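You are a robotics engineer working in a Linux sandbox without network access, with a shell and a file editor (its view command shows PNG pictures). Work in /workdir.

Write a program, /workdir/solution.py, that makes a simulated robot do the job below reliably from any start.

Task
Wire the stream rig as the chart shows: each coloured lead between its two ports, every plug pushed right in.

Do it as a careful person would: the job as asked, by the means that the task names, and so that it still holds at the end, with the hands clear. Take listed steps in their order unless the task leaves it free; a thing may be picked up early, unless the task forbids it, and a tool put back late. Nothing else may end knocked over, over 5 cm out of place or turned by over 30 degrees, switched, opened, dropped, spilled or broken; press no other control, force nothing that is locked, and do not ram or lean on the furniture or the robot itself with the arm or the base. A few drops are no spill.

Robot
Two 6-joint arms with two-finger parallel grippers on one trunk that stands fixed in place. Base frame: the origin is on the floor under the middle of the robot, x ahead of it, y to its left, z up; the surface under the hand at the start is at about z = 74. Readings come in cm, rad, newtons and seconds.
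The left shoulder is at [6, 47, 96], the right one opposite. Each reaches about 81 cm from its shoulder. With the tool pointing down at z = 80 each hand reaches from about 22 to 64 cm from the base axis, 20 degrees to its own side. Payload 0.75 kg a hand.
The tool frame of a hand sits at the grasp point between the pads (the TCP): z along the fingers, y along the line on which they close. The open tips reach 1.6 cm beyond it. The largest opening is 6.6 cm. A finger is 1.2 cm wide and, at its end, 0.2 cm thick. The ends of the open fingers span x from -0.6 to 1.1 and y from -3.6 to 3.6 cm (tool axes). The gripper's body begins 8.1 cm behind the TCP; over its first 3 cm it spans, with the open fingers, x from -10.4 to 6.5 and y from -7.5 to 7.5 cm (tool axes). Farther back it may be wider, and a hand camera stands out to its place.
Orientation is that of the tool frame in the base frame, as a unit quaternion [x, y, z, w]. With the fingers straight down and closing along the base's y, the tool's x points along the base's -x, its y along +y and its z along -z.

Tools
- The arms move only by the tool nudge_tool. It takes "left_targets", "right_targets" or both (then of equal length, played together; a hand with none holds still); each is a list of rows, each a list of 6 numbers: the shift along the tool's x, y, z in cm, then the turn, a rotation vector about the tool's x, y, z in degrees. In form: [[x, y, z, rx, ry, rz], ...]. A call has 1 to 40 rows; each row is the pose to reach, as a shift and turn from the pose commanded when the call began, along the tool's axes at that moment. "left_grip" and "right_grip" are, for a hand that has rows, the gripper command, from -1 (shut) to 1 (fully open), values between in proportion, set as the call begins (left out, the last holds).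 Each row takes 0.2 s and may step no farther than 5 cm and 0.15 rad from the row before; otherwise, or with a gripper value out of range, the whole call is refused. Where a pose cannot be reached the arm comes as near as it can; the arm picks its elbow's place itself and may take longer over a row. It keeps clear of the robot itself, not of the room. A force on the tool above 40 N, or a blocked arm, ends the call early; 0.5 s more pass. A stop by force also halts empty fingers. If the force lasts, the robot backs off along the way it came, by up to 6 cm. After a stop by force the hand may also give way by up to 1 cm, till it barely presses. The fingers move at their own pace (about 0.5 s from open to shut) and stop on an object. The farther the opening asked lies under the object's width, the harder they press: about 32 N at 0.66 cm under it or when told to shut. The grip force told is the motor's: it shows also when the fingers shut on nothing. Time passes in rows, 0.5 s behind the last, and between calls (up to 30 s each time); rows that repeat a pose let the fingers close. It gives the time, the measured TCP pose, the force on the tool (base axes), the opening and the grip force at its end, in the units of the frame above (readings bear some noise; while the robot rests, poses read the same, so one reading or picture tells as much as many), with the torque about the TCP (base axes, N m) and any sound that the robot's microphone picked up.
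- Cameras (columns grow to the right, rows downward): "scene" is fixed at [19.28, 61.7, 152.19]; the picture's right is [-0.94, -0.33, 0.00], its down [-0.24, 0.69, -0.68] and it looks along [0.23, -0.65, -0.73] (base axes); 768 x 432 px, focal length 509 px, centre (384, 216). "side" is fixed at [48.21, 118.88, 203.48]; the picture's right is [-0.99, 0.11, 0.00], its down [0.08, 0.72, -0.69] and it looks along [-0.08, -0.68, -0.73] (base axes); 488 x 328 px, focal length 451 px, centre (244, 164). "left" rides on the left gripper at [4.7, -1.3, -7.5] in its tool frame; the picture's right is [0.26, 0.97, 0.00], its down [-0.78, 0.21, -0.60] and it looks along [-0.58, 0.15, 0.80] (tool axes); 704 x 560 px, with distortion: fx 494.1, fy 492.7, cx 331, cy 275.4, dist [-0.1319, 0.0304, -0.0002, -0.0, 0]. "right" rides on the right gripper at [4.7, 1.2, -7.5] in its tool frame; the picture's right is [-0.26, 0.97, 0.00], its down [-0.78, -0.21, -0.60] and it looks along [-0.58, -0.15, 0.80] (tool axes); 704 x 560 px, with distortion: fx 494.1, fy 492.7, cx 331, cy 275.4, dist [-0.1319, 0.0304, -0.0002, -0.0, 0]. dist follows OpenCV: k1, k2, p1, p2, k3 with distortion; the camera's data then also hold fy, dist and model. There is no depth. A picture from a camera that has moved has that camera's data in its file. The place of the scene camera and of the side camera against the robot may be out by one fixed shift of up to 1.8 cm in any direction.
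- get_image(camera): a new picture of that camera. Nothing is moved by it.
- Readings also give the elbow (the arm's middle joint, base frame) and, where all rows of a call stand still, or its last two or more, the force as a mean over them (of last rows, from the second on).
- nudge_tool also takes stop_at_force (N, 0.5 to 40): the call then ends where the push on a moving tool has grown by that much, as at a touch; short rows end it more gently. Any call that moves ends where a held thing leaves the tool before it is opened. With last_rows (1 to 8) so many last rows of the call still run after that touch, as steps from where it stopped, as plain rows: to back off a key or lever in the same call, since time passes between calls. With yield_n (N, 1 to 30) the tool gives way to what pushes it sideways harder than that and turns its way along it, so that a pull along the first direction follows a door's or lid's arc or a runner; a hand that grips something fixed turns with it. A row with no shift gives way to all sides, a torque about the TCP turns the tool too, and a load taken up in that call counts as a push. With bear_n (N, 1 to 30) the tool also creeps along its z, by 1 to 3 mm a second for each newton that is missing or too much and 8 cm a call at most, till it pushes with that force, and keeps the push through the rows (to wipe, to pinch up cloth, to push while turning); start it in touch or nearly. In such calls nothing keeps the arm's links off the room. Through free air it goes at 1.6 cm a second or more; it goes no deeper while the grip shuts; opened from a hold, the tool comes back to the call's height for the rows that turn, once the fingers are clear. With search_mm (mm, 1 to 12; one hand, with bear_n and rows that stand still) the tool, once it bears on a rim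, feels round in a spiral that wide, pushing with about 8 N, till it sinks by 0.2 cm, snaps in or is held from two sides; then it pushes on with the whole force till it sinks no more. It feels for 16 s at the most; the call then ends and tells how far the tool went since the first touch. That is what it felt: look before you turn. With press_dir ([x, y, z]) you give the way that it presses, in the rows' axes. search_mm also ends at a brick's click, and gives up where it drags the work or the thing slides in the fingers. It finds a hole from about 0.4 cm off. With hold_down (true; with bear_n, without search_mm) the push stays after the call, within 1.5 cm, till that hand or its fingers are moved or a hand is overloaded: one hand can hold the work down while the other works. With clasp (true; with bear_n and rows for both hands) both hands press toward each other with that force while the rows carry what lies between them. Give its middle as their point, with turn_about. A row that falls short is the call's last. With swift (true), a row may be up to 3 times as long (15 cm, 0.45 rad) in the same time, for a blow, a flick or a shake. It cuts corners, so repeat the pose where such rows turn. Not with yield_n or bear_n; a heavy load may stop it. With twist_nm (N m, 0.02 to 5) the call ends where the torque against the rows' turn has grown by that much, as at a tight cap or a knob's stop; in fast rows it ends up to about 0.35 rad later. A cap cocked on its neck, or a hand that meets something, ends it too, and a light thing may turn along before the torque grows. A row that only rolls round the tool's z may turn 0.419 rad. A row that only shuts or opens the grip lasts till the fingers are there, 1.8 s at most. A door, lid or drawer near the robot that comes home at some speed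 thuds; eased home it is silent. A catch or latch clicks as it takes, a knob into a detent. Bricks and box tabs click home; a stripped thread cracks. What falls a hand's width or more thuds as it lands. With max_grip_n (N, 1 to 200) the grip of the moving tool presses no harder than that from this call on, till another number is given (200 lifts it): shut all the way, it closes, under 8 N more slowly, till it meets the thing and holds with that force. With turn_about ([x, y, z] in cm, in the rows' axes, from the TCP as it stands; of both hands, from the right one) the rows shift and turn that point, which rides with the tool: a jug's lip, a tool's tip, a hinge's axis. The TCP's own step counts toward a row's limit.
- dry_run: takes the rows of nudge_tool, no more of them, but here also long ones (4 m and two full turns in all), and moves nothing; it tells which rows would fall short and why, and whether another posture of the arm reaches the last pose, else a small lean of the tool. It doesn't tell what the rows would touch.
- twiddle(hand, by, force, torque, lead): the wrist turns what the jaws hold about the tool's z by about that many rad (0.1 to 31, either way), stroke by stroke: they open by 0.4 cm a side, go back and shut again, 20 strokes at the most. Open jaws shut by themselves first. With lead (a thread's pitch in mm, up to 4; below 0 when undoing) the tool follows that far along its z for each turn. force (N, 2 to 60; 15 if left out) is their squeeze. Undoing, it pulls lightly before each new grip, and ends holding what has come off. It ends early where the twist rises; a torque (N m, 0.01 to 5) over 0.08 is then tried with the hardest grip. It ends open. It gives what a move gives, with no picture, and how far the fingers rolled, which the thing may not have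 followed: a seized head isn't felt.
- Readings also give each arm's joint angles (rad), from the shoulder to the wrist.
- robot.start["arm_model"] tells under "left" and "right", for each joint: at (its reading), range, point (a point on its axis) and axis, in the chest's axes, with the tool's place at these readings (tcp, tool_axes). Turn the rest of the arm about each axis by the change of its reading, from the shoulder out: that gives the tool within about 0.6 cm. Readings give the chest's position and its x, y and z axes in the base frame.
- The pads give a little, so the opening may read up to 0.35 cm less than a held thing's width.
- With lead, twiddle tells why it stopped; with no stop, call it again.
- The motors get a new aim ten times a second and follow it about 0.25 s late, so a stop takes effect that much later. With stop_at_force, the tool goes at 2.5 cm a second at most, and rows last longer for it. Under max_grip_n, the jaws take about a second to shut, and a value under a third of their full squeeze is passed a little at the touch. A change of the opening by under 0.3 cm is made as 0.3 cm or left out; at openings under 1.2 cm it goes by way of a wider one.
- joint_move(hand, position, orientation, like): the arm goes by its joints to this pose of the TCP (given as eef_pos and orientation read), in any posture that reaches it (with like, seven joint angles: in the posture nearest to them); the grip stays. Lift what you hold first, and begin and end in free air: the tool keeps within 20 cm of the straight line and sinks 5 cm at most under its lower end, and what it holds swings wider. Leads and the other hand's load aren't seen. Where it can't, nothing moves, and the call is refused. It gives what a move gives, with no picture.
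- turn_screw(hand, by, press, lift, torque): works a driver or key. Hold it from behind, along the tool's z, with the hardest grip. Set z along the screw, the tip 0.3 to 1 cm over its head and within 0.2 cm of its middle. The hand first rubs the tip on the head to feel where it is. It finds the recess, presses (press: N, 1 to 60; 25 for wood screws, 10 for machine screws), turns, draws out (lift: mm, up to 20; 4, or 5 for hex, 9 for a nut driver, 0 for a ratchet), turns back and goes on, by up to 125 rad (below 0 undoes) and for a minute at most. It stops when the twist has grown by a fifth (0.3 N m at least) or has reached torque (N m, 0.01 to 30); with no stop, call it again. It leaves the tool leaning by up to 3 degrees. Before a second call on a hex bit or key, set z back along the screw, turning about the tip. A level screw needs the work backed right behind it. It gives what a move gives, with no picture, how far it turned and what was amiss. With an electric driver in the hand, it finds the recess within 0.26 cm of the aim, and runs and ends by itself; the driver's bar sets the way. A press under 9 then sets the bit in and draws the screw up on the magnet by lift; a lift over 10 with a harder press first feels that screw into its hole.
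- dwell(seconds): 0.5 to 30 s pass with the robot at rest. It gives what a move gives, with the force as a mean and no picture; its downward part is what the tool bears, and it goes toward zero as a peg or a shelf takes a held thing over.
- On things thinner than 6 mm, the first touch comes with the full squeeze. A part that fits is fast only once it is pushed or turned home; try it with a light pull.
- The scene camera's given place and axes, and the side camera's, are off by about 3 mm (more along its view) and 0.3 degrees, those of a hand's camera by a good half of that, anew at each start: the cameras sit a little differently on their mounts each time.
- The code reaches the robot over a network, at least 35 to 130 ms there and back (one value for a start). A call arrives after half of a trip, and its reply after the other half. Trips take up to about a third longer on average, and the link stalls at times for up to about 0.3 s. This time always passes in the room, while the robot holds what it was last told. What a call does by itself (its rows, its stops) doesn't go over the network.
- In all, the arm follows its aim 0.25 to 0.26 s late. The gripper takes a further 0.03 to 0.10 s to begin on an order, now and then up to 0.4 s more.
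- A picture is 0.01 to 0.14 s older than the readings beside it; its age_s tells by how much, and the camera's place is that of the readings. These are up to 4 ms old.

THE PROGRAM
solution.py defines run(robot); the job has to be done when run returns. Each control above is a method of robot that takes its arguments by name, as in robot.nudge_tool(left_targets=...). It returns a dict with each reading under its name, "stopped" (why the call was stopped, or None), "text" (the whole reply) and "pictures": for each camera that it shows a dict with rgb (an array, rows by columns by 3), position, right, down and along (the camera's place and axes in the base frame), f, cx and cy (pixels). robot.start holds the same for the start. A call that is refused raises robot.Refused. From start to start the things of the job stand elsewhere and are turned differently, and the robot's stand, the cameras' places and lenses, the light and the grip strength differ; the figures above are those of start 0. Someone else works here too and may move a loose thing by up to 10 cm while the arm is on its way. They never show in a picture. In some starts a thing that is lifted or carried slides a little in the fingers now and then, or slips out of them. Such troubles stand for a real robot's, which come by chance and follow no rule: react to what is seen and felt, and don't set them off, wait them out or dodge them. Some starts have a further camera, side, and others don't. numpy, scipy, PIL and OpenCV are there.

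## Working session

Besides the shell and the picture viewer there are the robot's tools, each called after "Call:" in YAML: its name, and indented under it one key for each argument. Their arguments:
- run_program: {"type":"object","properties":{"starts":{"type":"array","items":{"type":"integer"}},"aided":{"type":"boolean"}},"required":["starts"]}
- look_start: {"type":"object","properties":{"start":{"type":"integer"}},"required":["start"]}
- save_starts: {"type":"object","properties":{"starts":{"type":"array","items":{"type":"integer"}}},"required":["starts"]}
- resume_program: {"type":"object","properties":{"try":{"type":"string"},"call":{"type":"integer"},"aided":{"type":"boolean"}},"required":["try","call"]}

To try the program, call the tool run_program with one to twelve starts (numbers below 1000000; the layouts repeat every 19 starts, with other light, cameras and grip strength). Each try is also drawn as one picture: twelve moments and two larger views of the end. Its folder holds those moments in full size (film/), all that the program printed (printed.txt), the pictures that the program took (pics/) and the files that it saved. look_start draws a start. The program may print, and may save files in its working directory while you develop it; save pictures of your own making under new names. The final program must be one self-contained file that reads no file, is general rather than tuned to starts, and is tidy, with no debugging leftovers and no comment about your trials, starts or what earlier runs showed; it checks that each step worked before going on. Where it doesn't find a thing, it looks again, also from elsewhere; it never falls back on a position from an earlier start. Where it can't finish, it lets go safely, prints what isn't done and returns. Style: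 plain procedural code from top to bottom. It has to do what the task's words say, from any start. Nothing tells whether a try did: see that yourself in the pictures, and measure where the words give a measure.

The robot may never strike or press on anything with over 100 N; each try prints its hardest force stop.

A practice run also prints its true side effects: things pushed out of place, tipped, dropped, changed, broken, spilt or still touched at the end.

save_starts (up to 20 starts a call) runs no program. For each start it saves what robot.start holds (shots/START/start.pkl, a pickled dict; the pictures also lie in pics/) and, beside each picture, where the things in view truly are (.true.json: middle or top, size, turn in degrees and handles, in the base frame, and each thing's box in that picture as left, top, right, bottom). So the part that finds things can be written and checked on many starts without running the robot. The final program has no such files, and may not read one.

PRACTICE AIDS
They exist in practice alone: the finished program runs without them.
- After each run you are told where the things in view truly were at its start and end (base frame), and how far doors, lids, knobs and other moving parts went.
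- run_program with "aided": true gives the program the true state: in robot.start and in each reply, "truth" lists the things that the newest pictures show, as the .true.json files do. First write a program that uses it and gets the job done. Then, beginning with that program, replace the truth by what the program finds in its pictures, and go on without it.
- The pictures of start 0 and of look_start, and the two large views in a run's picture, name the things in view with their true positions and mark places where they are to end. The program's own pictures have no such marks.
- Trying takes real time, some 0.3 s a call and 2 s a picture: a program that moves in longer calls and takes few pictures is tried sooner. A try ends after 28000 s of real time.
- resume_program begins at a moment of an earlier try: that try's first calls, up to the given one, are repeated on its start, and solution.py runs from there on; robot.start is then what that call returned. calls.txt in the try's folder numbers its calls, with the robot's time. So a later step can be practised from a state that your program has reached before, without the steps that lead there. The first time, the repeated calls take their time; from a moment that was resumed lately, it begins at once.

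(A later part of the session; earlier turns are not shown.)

```bash
cd /workdir; wc -l src/*.py; cat build.sh; cat src/6_job.py
```

```text
  288 src/1_core.py
  242 src/2_arm.py
  185 src/3_plug.py
   99 src/4_table.py
  156 src/5_plan.py
  439 src/6_job.py
   70 src/debug_tail.py
 1479 total
#!/bin/bash
cd /workdir
python3 - "$1" <<'PY'
import sys,glob
s="\n\n".join(open(f).read().strip("\n")+"\n" for f in sorted(glob.glob('src/[0-9]_*.py')))
open('dev/sol.py','w').write(s)
open('solution.py','w').write(s+("" if sys.argv[1]=="final" else open('src/debug_tail.py').read()))
PY
python3 -c "import sys; sys.path.insert(0,'dev'); import sol"
CHART_SCALE = 0.531
CARRY_Z = 11.0
HOME = 0.15
STEPS = 45


def read_chart(views):
    """The colour of the lead at each port, from the row of plug marks on the chart; None if it can't be made out."""
    z, y = np.meshgrid(np.arange(14, 40, 0.1), np.arange(-40, 40, 0.1), indexing="ij")
    wall = np.dstack([np.full(z.shape, WALL_X), y, z])
    totals, counts = np.zeros((len(HUES), *z.shape)), np.zeros(z.shape)
    for view in views:
        _, across, up = np.moveaxis(plane_points(view["camera"], 0, WALL_X), 2, 0)
        view = tint(view, (abs(across) < 18) & (up > 12) & (up < 26))
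        pixels = project(view["camera"], wall)
        seen = sample(view["free"], pixels) > 0.99
        totals += [sample(view[colour], pixels) * seen for colour in HUES]
        counts += seen
    covers = np.array([cv2.blur(total / np.maximum(counts, 1), (5, 15)) for total in totals])
    ink, unseen = covers.max(0), cv2.blur(np.float32(counts == 0), (5, 15))
    marks = np.int32(np.round([10 * CHART_SCALE * port["y"] for port in PORTS]))
    gaps = (marks[1:] + marks[:-1]) // 2
    score = np.mean([np.roll(ink, -k, 1) for k in marks], 0) - np.mean([np.roll(ink + unseen, -k, 1) for k in gaps], 0)
    row, column = np.unravel_index(score[:, 200:-200].argmax(), score[:, 200:-200].shape)
    found = covers[:, row, column + 200 + marks]
    wiring = [list(HUES)[k] for k in found.argmax(0)]
    pairs = [[port["kind"] for port, lead in zip(PORTS, wiring) if lead == colour] for colour in set(wiring)]
    clear = (found.max(0) - np.sort(found, 0)[-2]).min() > 0.3
    return wiring if clear and all(len(kinds) == 2 and kinds[0] == kinds[1] for kinds in pairs) else None


def first_reachable(job, hand, poses):
    return next((pose for pose in poses if np.isfinite(strain(job, hand, pose, 6.6))), None)


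def view_from(job, hand, x, y, z, tilt):
    """A picture from about this place, or from the nearest one that the hand can reach."""
    pose = first_reachable(job, hand, (frame(attitude(np.radians(tilt + more), -0.25 * SIDE[hand]), [x, y + SIDE[hand] * aside, z])
                                       for aside in range(0, 40, 3) for more in (0, 10, -10)))
    if pose is None:
        raise Amiss(f"the {hand} hand can't get to its lookout")
    take_turn(job, hand)
    travel(job, hand, pose, 6.6)
    return look(job, hand)


def find_bearings(job):
    """Finds the rig, learns each arm's errors and reads the chart."""
    for hand in HANDS:
        study(job, hand, job.robot.start["pictures"][hand])
    walls = []
    for attempt in range(3):
        for hand in HANDS:
            side = SIDE[hand]
            for x, y, z, tilt in ((-18, 12, 29, 0), (-15, 5, 14, 35), (-18, 30, 29, 0)):
                view_from(job, hand, x - 2 * attempt, side * (y + 3 * attempt), z, tilt)
            walls.append(view_from(job, hand, -15 + 2 * attempt, side * (8 + 3 * attempt), 36 - 3 * attempt, 52))
        job.wiring = read_chart(walls) or read_chart(walls[-2:])
        if job.wiring and all(sum(sighting[0] == hand for sighting in job.sightings) >= 3 for hand in HANDS):
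            return
    raise Amiss("the rig or its chart can't be made out")


def ports_of(job, colour):
    return [port for port, lead in enumerate(job.wiring) if lead == colour]


def seated(job, port):
    return {"colour": job.wiring[port], "kind": PORTS[port]["kind"], "pose": seat(port, job.gaps.get(port, 0)), "port": port}


def hold(kind, tilt, lift=0.2):
    """The hand's pose in the plug's frame: the pads on the body's sides, their lowest corner a little above its underside."""
    sine, cosine, size = np.sin(tilt), np.cos(tilt), PLUGS[kind]
    z = lift - size["tall"] / 2 + 1.6 * cosine + max(0.76 * sine, -0.26 * sine)
    depth = (z - 0.25 * sine - 0.1) / cosine
    return frame(attitude(tilt), [0.25 * cosine - depth * sine - size["long"] / 2 - 0.2, 0, z])


def upright(plug):
    """The plug's pose without its roll, and no lower than the table."""
    yaw, pitch, _ = Rotation.from_matrix(plug["pose"][:3, :3]).as_euler("ZYX")
    position = plug["pose"][:3, 3] + [0, 0, max(0, PLUGS[plug["kind"]]["tall"] / 2 - middle(plug)[2])]
    return frame(Rotation.from_euler("ZY", [yaw, pitch]).as_matrix(), position)


def lookout(grasp):
    return raised(grasp @ frame(position=[1.0, 0, -7.0]), 8.0)


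def brushing(job, grasp, opening):
    """How deep the hand would reach into the plugs that are in their ports."""
    points = apply(grasp, hand_points(opening))
    depths = [np.min([points[:, 0] + 4.2, 1.2 - abs(points[:, 1] - PORTS[port]["y"]), 1.0 - abs(points[:, 2] - PORT_Z)], 0).max() for port in job.gaps]
    return max([0] + depths)


def choose_grip(job, plug, target, hands=HANDS):
    """The cheapest hand and tilt with which the plug can be both taken and brought to the target pose."""
    kind, best = plug["kind"], (np.inf, None, None)
    wide = PLUGS[kind]["wide"]
    for hand in hands:
        for tilt in np.radians([15, 10, 20, 25, 30, 35, 40, 45, 0, -10]):
            grasp, end = upright(plug) @ hold(kind, tilt), target @ hold(kind, tilt)
            cost = 3 * abs(tilt - np.radians(17)) + 6 * brushing(job, grasp, wide + 1.2) * (grasp[2, 3] < PORT_Z)
            for pose, opening in ((end, wide), (grasp, wide + 1.4), (lookout(grasp), 6.6), (raised(grasp, CARRY_Z), wide),
                                  (raised(frame(position=[-3, 0, 0]) @ end, CARRY_Z), wide)):
                cost += strain(job, hand, pose, opening) if cost < best[0] else 0
            if cost < best[0]:
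                best = (cost, hand, tilt)
    return best


def gap_at(job, view, port, outs):
    """How far the plug stands out of its port in this picture; None if no plug is seen there."""
    near = np.linalg.norm(view["camera"][:3, 3] - seat(port)[:3, 3]) < 30
    spread = np.diag([0.6, 0.06, 0.04, 0.02, 0.02, 0.02]) ** 2
    fits = [fit_plug(view, job.wiring[port], PORTS[port]["kind"], seat(port, out), spread, (14, 8, 5, 4) if near else (5, 4)) for out in outs]
    fit = max(fits, key=lambda fit: fit["match"])
    return -fit["pose"][0, 3] if fit["match"] > 0.55 and fit["seen"] > 0.4 else None


def inspect(job, port):
    """Looks closely at a port and notes how far its plug stands out, or that none is in it; likewise for the ports beside it."""
    plug = seated(job, port)
    _, hand, tilt = choose_grip(job, plug, plug["pose"])
    if hand is None:
        raise Amiss(f"{PORTS[port]['name']} is out of reach")
    take_turn(job, hand)
    for aside in (0, 3):
        travel(job, hand, frame(position=[0, aside * SIDE[hand], aside]) @ lookout(seat(port) @ hold(plug["kind"], tilt)), 6.6)
        view = tint(look(job, hand))
        for other in [port] + [other for other in job.gaps if 0 < abs(PORTS[other]["y"] - PORTS[port]["y"]) < 5]:
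            gap = gap_at(job, view, other, np.arange(0, PLUGS[PORTS[other]["kind"]]["tip"], 0.5))
            if gap is not None and (other == port or gap < HOME):
                job.gaps[other] = gap
                job.checked.add(other)
        if port in job.checked:
            return
    job.gaps.pop(port, None)


def without_seated(job, view):
    hidden = np.zeros(SIZE[::-1], np.uint8)
    for port in job.gaps:
        corners = apply(seated(job, port)["pose"], np.vstack(PARTS[PORTS[port]["kind"]][:2]) * [1, 1.2, 1.2])
        if ((corners - view["camera"][:3, 3]) @ view["camera"][:3, 2]).min() > 1:
            cv2.fillPoly(hidden, [cv2.convexHull(np.int32(project(view["camera"], corners)))], 1)
    return view | {"clear": view["clear"] & (hidden == 0)}


def note_plugs(job, views):
    """Brings the loose plugs up to date; those not seen stay where they were, with little worth. Gives the colours that lack one."""
    views, lacking = [without_seated(job, view) for view in views], []
    for colour in sorted(set(job.wiring)):
        ports = [port for port in ports_of(job, colour) if port not in job.gaps]
        fits = [fit for view in views for fit in find_plugs(view, colour, PORTS[ports[0]]["kind"])] if ports else []
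        for fit in fits:
            fit["worth"] -= 0.25 * sum(blank == colour and np.linalg.norm(middle(fit) - spot) < 2 for blank, spot in job.blanks)
        known = [plug | {"worth": min(plug["worth"], 0.62)} for plug in job.loose.get(colour, [])]
        job.loose[colour] = best_plugs(fits + known, len(ports))
        lacking += [colour] * (len(job.loose[colour]) < len(ports))
    return lacking


def search(job, colour):
    """Looks over the table from nearer by, and from other places each time, till this lead's plugs are found."""
    job.searches += 1
    near = np.mean([middle(plug)[1] for plug in job.loose[colour]] or [PORTS[port]["y"] for port in ports_of(job, colour)])
    x, aside, z, tilt = ((-22, 4, 24, 0), (-15, 0, 22, 10), (-20, -5, 16, 25))[job.searches % 3]
    for y in sorted(np.array([32, 11, -11, -32]) + aside, key=lambda y: abs(y - near)):
        view = view_from(job, "left" if y + rig_pose(job)[1, 3] > 0 else "right", x, y, z, tilt)
        if colour not in note_plugs(job, [tint(view)]):
            return


def survey(job):
    """Looks down on the table with both hands: are the seated plugs still in, and how do the leads lie? Leaves out leads not found."""
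    for hand in HANDS:
        park(job, hand)
    views = [tint(look(job, hand)) for hand in HANDS]
    for port in set(job.gaps) - job.checked:
        gap = gap_at(job, views[PORTS[port]["y"] < 0], port, [job.gaps[port]])
        if gap is None or gap > 0.45:
            inspect(job, port)
    for colour in note_plugs(job, views)[:1]:
        search(job, colour)
    plugs = []
    for colour, loose in job.loose.items():
        loose = sorted(loose, key=lambda plug: middle(plug)[1])
        if len(loose) == sum(port not in job.gaps for port in ports_of(job, colour)):
            plugs += [seated(job, port) if port in job.gaps else loose.pop() | {"port": port} for port in ports_of(job, colour)]
    for plug in plugs:
        eye = views[int(middle(plug)[1] < 0)]["camera"][:3, 3]
        plug["root"] = (eye + (tail(plug) - eye) * (eye[2] - 0.45) / (eye[2] - tail(plug)[2]))[:2]
    return describe_table(views, plugs)


def resting_place(job, table, plug, y):
    """A place on the table about this y for the plug: in reach, straight, and as free of other leads as can be."""
    kind, home = plug["kind"], seat(plug["port"])
    others = np.max([cover for colour, cover in table.covers.items() if colour != plug["colour"]], 0)
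    crowd = cv2.blur(np.float32(others), (17, 17))
    places = [(3 * crowd[cell_of([x - 1.2, y + aside])] + 0.1 * abs(aside) + 0.06 * abs(x - resting_x(job, y)) + 0.8 * abs(yaw), x, y + aside, yaw)
              for x in (-5, -7, -9, -11, -13, -15) for aside in (0, -1, 1, -2, 2) for yaw in heading(plug["pose"]) * np.array([0, 0.5])]
    best = (np.inf, None)
    for cost, x, y, yaw in sorted(places)[:40]:
        there = plug | {"pose": lying(kind, x, y, yaw)}
        if cost < best[0]:
            cost += 0.3 * choose_grip(job, plug, there["pose"])[0] + 0.1 * min(choose_grip(job, there, home)[0], 20)
            best = min(best, (cost, there["pose"]), key=lambda place: place[0])
    return best[1]


def find_again(job, hand, plug, tilt):
    """Goes over the plug; gives it as it is seen from there, and the picture."""
    take_turn(job, hand)
    colour, spot = plug["colour"], middle(plug)
    travel(job, hand, lookout(upright(plug) @ hold(plug["kind"], tilt)), 6.6)
    view = without_seated(job, tint(look(job, hand)))
    fits = find_plugs(view, colour, plug["kind"]) + [fit_lying(view, colour, plug["kind"], *spot[:2], heading(plug["pose"]))]
    found = best_plugs([fit for fit in fits if np.linalg.norm(middle(fit) - spot) < 2.5], 1)
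    job.loose[colour] = [other for other in job.loose[colour] if np.linalg.norm(middle(other) - spot) > 1] + found
    if not found:
        job.blanks.append((colour, spot))
        raise Amiss(f"the {colour} plug is not where it was seen")
    return plug | found[0], view


def finger_room(view, plug):
    """How far the left and the right finger may stand off the plug's sides without landing on something else."""
    reaches = np.arange(0.3, 1.7, 0.1)
    zone = finger_zone(plug, reaches)
    taken = sample(view["leads"], project(view["camera"], zone)).reshape(zone.shape[:3]).max(2) > 0.5
    return np.clip(np.where(taken.any(1), reaches[taken.argmax(1)], 2) / 2 - 0.1, 0.3, 0.7)


def take_hold(job, hand, plug, tilt, room):
    """Grips the plug by the sides of its body."""
    colour, wide = plug["colour"], PLUGS[plug["kind"]]["wide"]
    grasp = upright(plug) @ frame(position=[0, (room[0] - room[1]) / 2, 0]) @ hold(plug["kind"], tilt)
    settle(job, hand, raised(grasp, grasp[2, 3] + 2.0), 0.2, opening=wide + sum(room))
    left = settle(job, hand, grasp, 0.2, 2, 1.2)
    width = grip(job, hand, 0)
    if left > 0.6 or not -0.3 < width - wide < 0.1:
        let_go(job, hand, wide)
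        raise Amiss(f"the {colour} plug was not gripped properly")
    held = inverse(tool_pose(job, hand)) @ upright(plug)
    job.held = plug | {"hand": hand, "pose": frame(attitude(np.arctan2(held[2, 0], -held[0, 0])).T, held[:3, 3] * [1, 0, 1])}


def let_go(job, hand, wide):
    grip(job, hand, wide + 1.1)
    job.held = None
    go(job, hand, shifted(tool_pose(job, hand), np.r_[-0.5, 0, 3, 0, 0, 0]), 1.5)


def carrying(job, pose):
    """The hand's pose at which the held plug has this pose."""
    return pose @ inverse(job.held["pose"])


def see_held(job):
    """A picture of the plug in the fingers. Gives its true pose and the correction from true poses to the arm's reckoning."""
    hand, colour, kind, held = (job.held[key] for key in ("hand", "colour", "kind", "pose"))
    if job.reading[f"{hand}_width"] < PLUGS[kind]["wide"] - 0.5:
        raise Amiss(f"the {colour} plug slipped out")
    view = tint(look(job, hand))
    tool = view["camera"] @ inverse(mount(job, hand))
    axes = np.kron(np.eye(2), (tool @ held)[:3, :3])
    spread = axes @ np.diag([0.5, 0.2, 0.3, 0.015, 0.06, 0.012]) ** 2 @ axes.T
    fits = [fit_plug(view, colour, kind, tool @ held, spread, (20, 10, 5, 4))]
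    if fits[0]["match"] < 0.8:
        fits += [fit_plug(view, colour, kind, tool @ held @ frame(turn([0, pitch, 0]), [x, 0, -1.5 * pitch]), spread, (20, 10, 5, 4))
                 for x in (-0.7, 0, 0.7) for pitch in (-0.25, 0, 0.25)]
    best = max(fits, key=lambda fit: fit["match"])
    if best["match"] < 0.55:
        raise Amiss(f"the {colour} plug can't be made out in the fingers")
    job.held["pose"] = inverse(tool) @ best["pose"]
    return best["pose"], tool_pose(job, hand) @ inverse(tool)


def tip_of(job, trim):
    """Where the held plug's tip is, from its port's mouth."""
    pose = inverse(trim) @ tool_pose(job, job.held["hand"]) @ job.held["pose"]
    return apply(pose, [PLUGS[job.held["kind"]]["tip"], 0, 0]) - seat(job.held["port"])[:3, 3]


def before_port(job, distance):
    """The hand's pose with the plug's tip this far from its port, on a slant along which no joint has to turn back."""
    slant = 0.12 * max(0, distance - 0.6)
    pose = seat(job.held["port"], PLUGS[job.held["kind"]]["tip"] + distance)
    return carrying(job, shifted(pose, np.r_[0, -SIDE[job.held["hand"]] * slant, slant, 0, 0, 0]))


def line_up(job, aim):
    """Creeps up to the port and sets the tip into its mouth; gives the correction of poses and the joints' lag."""
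    hand = job.held["hand"]
    go(job, hand, before_port(job, 3.2), 1.5)
    senses = np.sign(angles_for(job, hand, before_port(job, 0)) - angles_for(job, hand, before_port(job, 2)))
    lag = creep(job, hand, before_port(job, 1.9), senses * PLAY, senses, 1.0)
    lag = creep(job, hand, before_port(job, 1.3), lag, senses, 0.6)
    trim = frame(position=aim) @ see_held(job)[1]
    if not np.isfinite(strain(job, hand, carrying(job, seat(job.held["port"])), PLUGS[job.held["kind"]]["wide"] - 0.3, 0.05)):
        raise Amiss(f"the {job.held['colour']} plug sits badly in the fingers")
    for distance, gain in ((0.8, 0.5), (0.35, 0.5), (-0.3, 0)):
        lag = creep(job, hand, trim @ before_port(job, distance), lag, senses, gain)
    return trim, lag


def shove(job, trim, lag):
    """Pushes the held plug straight in, harder as long as it stands still; True if it was heard to snap home."""
    hand, tip = job.held["hand"], PLUGS[job.held["kind"]]["tip"]
    force, depth = 3, tip_of(job, trim)[0]
    for _ in range(14):
        if "snap" in job.reading["text"] or force > (12 if depth < 0.3 else 29):
            break
        goal = trim @ before_port(job, -min(tip, max(depth, 0) + 0.6))
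        press(job, hand, goal, job.held["pose"][:3, 3], force, lag)
        before, depth = depth, tip_of(job, trim)[0]
        force = force + 5 if depth - before < 0.2 else max(3, force - 2)
    return "snap" in job.reading["text"]


def plug_in(job, entered):
    """Pushes the held plug home, lining it up anew as often as it sticks, and lets go of it."""
    hand, port, size = job.held["hand"], job.held["port"], PLUGS[job.held["kind"]]
    aim = np.zeros(3)
    for attempt in range(8):
        trim, lag = (see_held(job)[1], job.lag[hand]) if entered else line_up(job, aim)
        snapped = shove(job, trim, lag)
        pose = seat(port) if snapped else see_held(job)[0]
        go(job, hand, tool_pose(job, hand), 0.7)
        if pose[0, 3] > -HOME:
            job.gaps[port] = 0
            return let_go(job, hand, size["wide"])
        miss = apply(pose, [size["tip"], 0, 0]) - seat(port)[:3, 3]
        entered = miss[0] > 0.45 and not entered
        if not entered:
            aim = np.clip(aim - 0.5 * miss * [0, 1, 1], -0.25, 0.25)
            go(job, hand, shifted(tool_pose(job, hand), np.r_[-miss[0] - 1.2, 0, 0, 0, 0, 0]), 1.0)
    raise Amiss(f"the {job.held['colour']} plug did not go into {PORTS[port]['name']}")


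def put_down(job, place=None):
    """Lays the held plug on the table, at the given place or else under the hand and clear of the rig."""
    plug, hand = job.held, job.held["hand"]
    if job.reading[f"{hand}_width"] > 0.5:
        now = tool_pose(job, hand) @ plug["pose"]
        place = lying(plug["kind"], min(now[0, 3], -8), now[1, 3], heading(now)) if place is None else place
        goal = carrying(job, place)
        go(job, hand, raised(goal, tool_pose(job, hand)[2, 3]))
        settle(job, hand, raised(goal, goal[2, 3] + 0.15), 0.3, 2, 1.5)
        job.loose[plug["colour"]].append(plug | {"pose": place, "worth": 0.62})
    let_go(job, hand, PLUGS[plug["kind"]]["wide"])


def move_plug(job, table, plug, y):
    """Takes a loose plug to its port or, if y is given, to a place on the table."""
    colour, port = plug["colour"], plug["port"]
    job.misses[port] += y is None
    job.shifts[colour] += y is not None
    target = seat(port) if y is None else resting_place(job, table, plug, y)
    cost, hand, tilt = (np.inf, None, None) if target is None else choose_grip(job, plug, target)
    if np.isfinite(cost):
        plug, view = find_again(job, hand, plug, tilt)
        cost, hand, tilt = choose_grip(job, plug, target, [hand])
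    if not np.isfinite(cost):
        raise Amiss(f"the {colour} plug is out of reach")
    job.checked.clear()
    take_hold(job, hand, plug, tilt, finger_room(view, plug))
    job.loose[colour] = [other for other in job.loose[colour] if np.linalg.norm(middle(other) - middle(plug)) > 1]
    go(job, hand, raised(tool_pose(job, hand), CARRY_Z), 2.0)
    if y is not None:
        job.misses[port] = 0
        return put_down(job, target)
    go(job, hand, raised(before_port(job, 4), CARRY_Z))
    plug_in(job, False)
    inspect(job, port)


def push_again(job, port):
    """Takes hold of a plug that stands out of its port and pushes it home."""
    inspect(job, port)
    if job.gaps.get(port, 0) > HOME:
        plug = seated(job, port)
        _, hand, tilt = choose_grip(job, plug, seat(port))
        if hand is None:
            raise Amiss(f"{PORTS[port]['name']} is out of reach")
        take_turn(job, hand)
        travel(job, hand, lookout(plug["pose"] @ hold(plug["kind"], tilt)))
        take_hold(job, hand, plug, tilt, (0.55, 0.55))
        del job.gaps[port]
        job.checked.clear()
        plug_in(job, True)
        inspect(job, port)


def next_step(job):
    """Does whatever comes next; True once every plug has been seen to be home."""
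    ajar = [port for port, gap in job.gaps.items() if gap > HOME]
    unchecked = sorted(set(job.gaps) - job.checked)
    if ajar:
        push_again(job, ajar[0])
    elif len(job.gaps) < len(PORTS):
        table = survey(job)
        for plug, y in plan(job, table)[:1]:
            move_plug(job, table, plug, y)
    elif unchecked:
        inspect(job, unchecked[unchecked[1:2] == [unchecked[0] + 1]])
    else:
        return True


def recover(job):
    """Lays down what is held, or else just lets go of it."""
    if job.held:
        hand = job.held["hand"]
        try:
            put_down(job)
        except Amiss:
            grip(job, hand, 3.2)
            job.held = None


def run(robot):
    job = SimpleNamespace(robot=robot, reading=robot.start, arms={hand: load_arm(robot.start, hand) for hand in HANDS},
                          lag={hand: np.zeros(6) for hand in HANDS}, errors=np.zeros(28), doubt=np.diag(PRIOR ** 2), sightings=[],
                          wiring=None, gaps={}, checked=set(), loose={}, blanks=[], held=None, misses=Counter(), shifts=Counter(), searches=0)
    find_bearings(job)
    for _ in range(STEPS):
        try:
            if next_step(job):
                break
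        except Amiss as trouble:
            recover(job)
    for hand in HANDS:
        park(job, hand)
    print("not done:", [port["name"] for k, port in enumerate(PORTS) if job.gaps.get(k, 1) > HOME])
```

```bash
cd /workdir; cat src/5_plan.py; cat src/debug_tail.py
```

```text
SPANS = np.arange(6.5, 19, 2)
LEAST_SPAN, DRAG_SPAN = 7, 15.5
BEAM = 200


def resting_x(job, y):
    """How far before the rig a plug is laid down: farther back in the middle, where both hands have to reach it."""
    return np.where(abs(y + rig_pose(job)[1, 3]) < 7, -11.0, -7.5)


def foremost(span):
    """How near the rig the cable lets a plug lie that is this far beside its mate."""
    return np.minimum(-3, np.sqrt(np.maximum(225 - (span - 2) ** 2, 9)) - 16)


def splay(span, behind):
    """How far the springy cable turns a loose plug outward that lies this far beside and behind its mate."""
    return np.clip(0.075 * span + 0.045 * behind - 0.28, 0, 1.05)


def reach_costs(job, x, y, yaw=0.0):
    """A rough cost for holding a plug with its middle at these places, for each hand and lean (the last axis)."""
    costs = []
    for hand in HANDS:
        shoulder = apply(inverse(rig_pose(job)), job.arms[hand]["points"][1])
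        for back, awkward in ((5.5, 0), (9.5, 0.05), (14, 0.3)):
            stretch = np.hypot(x - back * np.cos(yaw) - shoulder[0], y - back * np.sin(yaw) - shoulder[1])
            costs.append(awkward + np.where(stretch < 59, np.maximum(0, stretch - 55) ** 2 / 12, 12))
    return np.stack(costs, -1)


def shadows(homes):
    """For each plug, how badly its half of the finished lead would bury another plug at each centimetre of the table."""
    x, y = np.meshgrid(np.arange(-32, 1), np.arange(-50, 51), indexing="ij")
    bend, found = np.linspace(0, np.pi / 2, 16), []
    for home, mate in zip(homes, homes[np.arange(len(homes)) ^ 1]):
        half = (mate - home) / 2
        line = np.c_[np.r_[-1:-8:-1, -8 - (np.sqrt(225 - half ** 2) - 4.5) * np.sin(bend)], home + half * np.r_[np.zeros(7), 1 - np.cos(bend)]]
        found.append(np.clip(1 - np.hypot(x[..., None] - line[:, 0], y[..., None] - line[:, 1]).min(2) / 3, 0, 1) * np.where(x > -5, 1.6, 1))
    return np.float32(found)


def shaded(shadow, plugs, x, y, yaw):
    """How far these plugs' shadows fall on the middle or the tip of plugs that lie at these places."""
    return np.max([shadow[plugs, np.int32(np.clip(x + ahead * np.cos(yaw) + 32.5, 0, 32)), np.int32(np.clip(y + ahead * np.sin(yaw) + 50.5, 0, 100))] * weight
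                   for ahead, weight in ((0, 1), (2.5, 0.6))], 0)


def by_lead(values):
    """Sums a square table over plugs into one over leads."""
    values = values[..., ::2] + values[..., 1::2]
    return values[..., ::2, :] + values[..., 1::2, :]


def outlook(state, rig):
    """What the hooks, the long ways and the changes of hand that lie ahead will cost, for each state."""
    def side(a, b):
        return np.sign(a[..., None] - b[..., None, :]).astype(np.int8)
    y, homes, seated = state["y"], rig.homes, state["seated"]
    mine_first = (side(homes, y) - (side(y, y) + side(homes, homes)) // 2) * np.outer(rig.ends, rig.ends)
    least, most = (state["twists"] + by_lead(pick(mine_first, mine_first.swapaxes(1, 2))) for pick in (np.minimum, np.maximum))
    hooks = np.triu(np.maximum(0, np.maximum(least, -most)) // 2, 1)
    centres, loose = (homes[::2] + homes[1::2]) / 2, ~(seated[:, ::2] & seated[:, 1::2])
    price = np.float32(1.3 + 0.7 * np.maximum(0, abs(centres[:, None] - centres) - 14))
    far = np.minimum(abs(homes[::2] - y[:, 1::2]), abs(homes[1::2] - y[:, ::2])) * ~(seated[:, ::2] | seated[:, 1::2])
    ahead = rig.ahead[np.arange(len(homes)), np.int32(np.clip(y + 50.5, 0, 100))] * ~seated
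    return ((hooks * np.where(loose[:, None] & loose[..., None], np.minimum(price, 4), price)).sum((1, 2)) + np.maximum(0, far - 16).sum(1) / 10
            + 0.2 * (state["under"].any(2) & loose).sum(1) + ahead.sum(1))


def pass_by(state, rig, plug, goal):
    """Takes a plug across to this y in each state; gives how often, and in which sense, it passes each other lead."""
    rows, y = np.arange(len(plug)), state["y"]
    passed = np.int8((np.sign(goal[:, None] - y) - np.sign(y[rows, plug, None] - y)) / 2) * rig.ends[plug, None] * rig.ends
    y[rows, plug] = goal
    passed[rows, plug] = passed[rows, plug ^ 1] = 0
    return passed


def try_moves(job, rig, states, to_port):
    """All states that one more move leads to: a loose plug carried over whatever lies in its way, to its port or onto the table."""
    index = np.arange(len(rig.homes))
    goals = states["y"][:, index ^ 1, None] + rig.ends[:, None] * SPANS
    changed = np.hypot(goals - states["y"][..., None], resting_x(job, goals) - states["x"][..., None]) > 3
    useful = (abs(goals) < 42) & (changed | (rig.awkward & ~states["moved"])[..., None])
    parent, plug, option = np.nonzero((to_port or useful) & ~states["seated"][..., None])
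    state, rows = {key: values[parent] for key, values in states.items()}, np.arange(len(plug))
    x, y, yaw, seated, moved = (state[key] for key in ("x", "y", "yaw", "seated", "moved"))
    lead, mate, end = plug // 2, plug ^ 1, rig.ends[plug]
    goal = rig.homes[plug] if to_port else goals[parent, plug, option] + plug / 1000
    span = (goal - y[rows, mate]) * end
    follows = ~seated[rows, mate] & (span > 2)
    rest = np.where(follows, np.clip(span, LEAST_SPAN, DRAG_SPAN), span)
    goal_x = 0 * goal - 1.4 if to_port else np.minimum(resting_x(job, goal), foremost(rest))
    mate_x = np.where(follows, np.minimum(x[rows, mate] + 0.45 * (goal_x - x[rows, plug]), foremost(rest)), x[rows, mate])
    goal_yaw = end * splay(rest, mate_x - goal_x) * (not to_port)
    reach = reach_costs(job, x[rows, plug], y[rows, plug], yaw[rows, plug]) + (1 + to_port) * reach_costs(job, goal_x, goal, goal_yaw)
    inside = (y[:, ::2] + 1 > y[rows, plug, None]) & (y[:, 1::2] - 1 < y[rows, plug, None])
    unfinished = ~(seated[:, ::2] & seated[:, 1::2])
    state["cost"] += (reach.min(1) + (not to_port) * rig.shifts[plug] + 8 * (span < 2) + 0.15 * np.maximum(0, span - rest)
                      + rig.misses[plug] * (~moved.any(1) + to_port * ~moved[rows, plug]) + ~moved[rows, plug] * (rig.crowded[plug] * ~moved).sum(1)
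                      + (state["under"][rows, lead] * (0.2 + 0.3 * inside + 0.4 * unfinished)).sum(1)
                      + 0.06 * (unfinished & (moved[:, ::2] | moved[:, 1::2] | seated[:, ::2] | seated[:, 1::2])).sum(1))
    over, under = pass_by(state, rig, plug, goal), pass_by(state, rig, mate, np.where(follows, goal - end * rest, y[rows, mate]))
    x[rows, plug], x[rows, mate], yaw[rows, plug] = goal_x, mate_x, goal_yaw
    yaw[rows, mate] = np.where(follows, -end * splay(rest, goal_x - mate_x), yaw[rows, mate])
    others = ~seated & (index != plug[:, None])
    if to_port:
        state["cost"] += 2.5 * (shaded(rig.shadow, plug[:, None], x, y, yaw) * others).sum(1)
    else:
        state["cost"] += (0.8 * shaded(rig.shadow, index, goal_x[:, None], goal[:, None], goal_yaw[:, None]) * seated
                          + 2.5 * np.maximum(0, 1 - np.hypot((x - goal_x[:, None]) / 2.5, y - goal[:, None]) / 3.5) * others).sum(1)
    state["cost"] += 2 * follows * (shaded(rig.shadow, index, mate_x[:, None], y[rows, mate, None], yaw[rows, mate, None]) * seated).sum(1)
    seated[rows, plug], moved[rows, plug] = to_port, True
    twists = state["twists"][rows, lead] + (over - under)[:, ::2] + (over - under)[:, 1::2]
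    centres, halves = (y[:, ::2] + y[:, 1::2]) / 2, (y[:, ::2] - y[:, 1::2]) / 2
    apart = abs(centres - centres[rows, lead, None])
    touching = apart - halves - halves[rows, lead, None] < 3
    state["cost"] += 0.4 * ((abs(twists) > 1) * np.maximum(0, apart - 16)).sum(1) + 1.2 * abs(under).sum(1)
    state["twists"][rows, lead] = state["twists"][rows, :, lead] = twists
    state["under"][rows, lead] &= touching
    state["under"][rows, :, lead] = (state["under"][rows, :, lead] | (over[:, ::2] != 0) | (over[:, 1::2] != 0)) & touching
    state["moves"][rows, (state["moves"][..., 0] < 0).argmax(1)] = np.c_[plug, goal_x, goal, goal_yaw * (np.nan if to_port else 1)]
    return state | {"total": state["cost"] + outlook(state, rig)}


def best_states(groups, count):
    states = {key: np.concatenate([group[key] for group in groups]) for key in groups[0]}
    order = np.argsort(states["total"])
    traits = np.c_[states["y"].round(), states["seated"], states["twists"].reshape(len(order), states["twists"].shape[1] ** 2)][order]
    keep = order[np.sort(np.unique((traits @ np.sin(np.arange(traits.shape[1]) + 1)).round(6), return_index=True)[1])[:count]]
    return {key: values[keep] for key, values in states.items()}


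def plan(job, table):
    """The moves that wire the rig with the least trouble: no hooked leads, buried plugs or dragged ends. A beam search."""
    plugs, places = table.plugs, np.arange(-50.0, 51)
    ports = [plug["port"] for plug in plugs]
    homes, misses = np.float32([PORTS[port]["y"] for port in ports]), np.array([job.misses[port] for port in ports])
    at_port, on_table = 2 * reach_costs(job, -1.4, homes), reach_costs(job, resting_x(job, places), places)
    direct, hop = ((there[:, None] + on_table).min(2) for there in (at_port, on_table))
    rig = SimpleNamespace(homes=homes, ends=np.resize(np.int8([1, -1]), len(plugs)), shadow=shadows(homes), crowded=table.crowded, misses=0.8 * misses,
                          awkward=misses > 0, shifts=np.array([1.3 + 0.7 * job.shifts[port] for port in ports]),
                          ahead=np.minimum(direct, (direct[..., None] + hop + 1.3).min(1)))
    x, y, _ = np.float32([[middle(plug) for plug in plugs]]).transpose(2, 0, 1)
    states = {"x": x, "y": y, "yaw": np.float32([[heading(plug["pose"]) for plug in plugs]]), "cost": np.zeros(1),
              "seated": np.array([[port in job.gaps for port in ports]]), "moved": np.zeros((1, len(plugs)), bool),
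              "twists": table.twists[None], "under": table.under[None], "moves": np.full((1, 4 * len(plugs), 4), -1, np.float32)}
    while not states["seated"].all():
        wired = [try_moves(job, rig, states, True)]
        for _ in range(3):
            states = best_states([try_moves(job, rig, states, False)], BEAM // 2)
            wired.append(try_moves(job, rig, states, True))
        states = best_states(wired, BEAM)
    job.plan_cost = states["total"][0] if "total" in states else 0
    return [(plugs[int(move[0])], None if np.isnan(move[3]) else move[1:]) for move in states["moves"][0] if move[0] >= 0]

# ---------------- development wrapper ----------------
import resource, pickle, time, sys, traceback
np.set_printoptions(precision=2, suppress=True, linewidth=200)
_LOG, _TR, _JOB, _V, _TABLES = [], open("trace.txt", "w"), [], [], []
def _t(*a): print(*a, file=_TR, flush=True)
def _ypr(p): return np.degrees(Rotation.from_matrix(p[:3, :3]).as_euler("ZYX"))
def _wrap(name, after=None, before=None):
    f = globals()[name]
    def g(*a, **k):
        if before: before(*a, **k)
        r = f(*a, **k)
        if after: after(r, *a, **k)
        return r
    globals()[name] = g
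def _caller():
    n = [f.name for f in traceback.extract_stack() if f.name not in ("g", "_caller", "<lambda>", "drive", "next_step", "<listcomp>") and not f.name.startswith("_a")]
    return "/".join(n[n.index("_run") + 2:][-3:]) if "_run" in n else ""
def _a_study(v, job, hand, pic):
    if not _JOB: _JOB.append(job)
    ok, jpg = cv2.imencode(".jpg", pic["rgb"], [cv2.IMWRITE_JPEG_QUALITY, 98, cv2.IMWRITE_JPEG_SAMPLING_FACTOR, cv2.IMWRITE_JPEG_SAMPLING_FACTOR_444])
    _LOG.append(dict(tag=_caller(), hand=hand, pic={k: x for k, x in pic.items() if k != "rgb"}, png=jpg, camera=v["camera"], tool=v["camera"] @ inverse(mount(job, hand)),
                     width=job.reading[hand + "_width"], gaps=dict(job.gaps), held=job.held and dict(job.held), fits=[], errors=job.errors.copy(), clock=job.reading["clock"]))
    v["id"] = len(_LOG) - 1
    d = step_between(v["guess"], v["camera"]) if "guess" in v else np.zeros(6)
    _t(f"   pic {v['id']} {hand[0]} {_LOG[-1]['tag']} marks {v['marks']} {v['sure']}", d[:3])
def _a_nudge(stop, job, hand, rows, opening=None, **k):
    r = job.reading; T = tool_pose(job, hand); e = Rotation.from_matrix(T[:3, :3] @ DOWN.T).as_euler("ZXY", degrees=True)
    extra = " ".join(l for l in r["text"].split("\n") if not l.startswith(("left", "right", "chest", "clock", "stop")))
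    if job.held and job.held["hand"] == hand:
        P = T @ job.held["pose"]; extra += f" | tip {apply(P, [PLUGS[job.held['kind']]['tip'], 0, 0]) - seat(job.held['port'])[:3, 3]} {_ypr(P).round(1)}"
    _t(f"      {r['clock']:.1f} {hand[0]} {_caller()}", T[:3, 3], (e * [1, 1, -1]).round(0), "F", np.round(r[hand + "_contact_force"]), "w", r[hand + "_width"], (stop or "")[:80], extra)
def _nm(p): return ("K" if p["colour"] == "black" else p["colour"][0].upper()) + ("lr"[p["port"] != _JOB[0].wiring.index(p["colour"])] if "port" in p else "")
def _pl(p): return f"{_nm(p)}({middle(p)[0]:.1f},{middle(p)[1]:.1f},{heading(p['pose']) * 57.3:.0f}{'E' * int(abs(p['pose'][2, 2]) < .5)};{p.get('worth', 0):.2f})"
def _a_note(r, job, views):
    for v in views: _LOG[v["id"]]["fits"] += [(p["kind"], p["pose"], 1) for ps in job.loose.values() for p in ps]
    _t("   loose", " ".join(_pl(p) for ps in job.loose.values() for p in ps), "lacking", r)
_FITS = []
def _a_fit(fit, v, *a, **k): _FITS.append((v["id"], fit)); del _FITS[:-12]
def _best(n):
    k, fit = max([f for f in _FITS[-n:] if f[0] == _FITS[-1][0]], key=lambda f: f[1]["match"]); _LOG[k]["fits"].append((fit["kind"], fit["pose"], fit["match"]))
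    return f"at {fit['pose'][:3, 3]} ypr {_ypr(fit['pose']).round(1)} match {fit['match']:.2f} seen {fit['seen']:.2f}"
def _a_gap(r, job, v, port, outs):
    s = _best(len(outs))
    if len(outs) > 1 or r is None or r > 0.3: _t("   gap", "near" if len(outs) > 1 else "far", job.wiring[port], port, r and round(r, 2), s)
def _a_plan(r, job, T):
    cs = [_nm(p)[0] for p in T.plugs[::2]]
    _TABLES.append(dict(plugs=T.plugs, lines=T.lines, twists=T.twists, under=T.under, crowded=T.crowded, pics=[k for k, e in enumerate(_LOG) if e["tag"].startswith("survey/look")][-2:], gaps=dict(job.gaps), clock=job.reading["clock"]))
    _t(f"   plan #{len(_TABLES) - 1} {getattr(job, 'plan_cost', 0):.1f}", " ".join(_nm(p) + ("" if y is None else ">%d" % y) for p, y in r), "| tw", *[f"{cs[a]}{cs[b]}{T.twists[a, b]}" for a, b in zip(*np.nonzero(np.triu(T.twists)))],
       "| un", *[f"{cs[a]}<{cs[b]}" for a, b in zip(*np.nonzero(T.under))])
def _a_again(r, job, hand, plug, tilt):
    _LOG[r[1]["id"]]["fits"].append((r[0]["kind"], r[0]["pose"], 1)); _t("   again", _pl(r[0]), "z", r[0]["pose"][2, 3].round(2), _ypr(r[0]["pose"]).round(0))
_wrap("study", _a_study); _wrap("nudge", _a_nudge); _wrap("note_plugs", _a_note); _wrap("fit_plug", _a_fit); _wrap("gap_at", _a_gap); _wrap("plan", _a_plan); _wrap("find_again", _a_again)
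_wrap("see_held", lambda r, job: _t("   held", _best(12), "shift", (inverse(_V[0]) @ job.held["pose"])[:3, 3], _ypr(inverse(_V[0]) @ job.held["pose"]).round(1)), lambda job: _V.__setitem__(slice(None), [job.held["pose"]]))
_wrap("move_plug", before=lambda job, table, plug, y: _t(f"== {job.reading['clock']:.0f}s move", _pl(plug), "port", plug["port"], "to", y))
_wrap("push_again", before=lambda job, port: _t(f"== {job.reading['clock']:.0f}s push_again", port, job.gaps[port]))
_wrap("take_hold", before=lambda job, hand, plug, tilt, room: _t("   take", hand, round(np.degrees(tilt)), np.array(room)))
_wrap("shove", lambda r, job, trim, lag: _t("   shove", job.held["port"], job.held["kind"], r))
_init = Amiss.__init__
def _amiss(self, *a): _t("!! AMISS", *a); _init(self, *a)
Amiss.__init__ = _amiss
_main = run
def _run(robot):
    t = time.time()
    try: _main(robot)
    finally:
        pickle.dump(_LOG, open("log.pkl", "wb")); pickle.dump(_TABLES, open("tables.pkl", "wb"))
        print(f"real {time.time() - t:.0f}s cpu {time.process_time():.0f}s pics {len(_LOG)} rss {resource.getrusage(resource.RUSAGE_SELF).ru_maxrss // 1024}")
        if _JOB: _t("rig", rig_pose(_JOB[0])[:3, 3], _JOB[0].errors[3], "gaps", {k: round(g, 2) for k, g in sorted(_JOB[0].gaps.items())})
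run = _run
```

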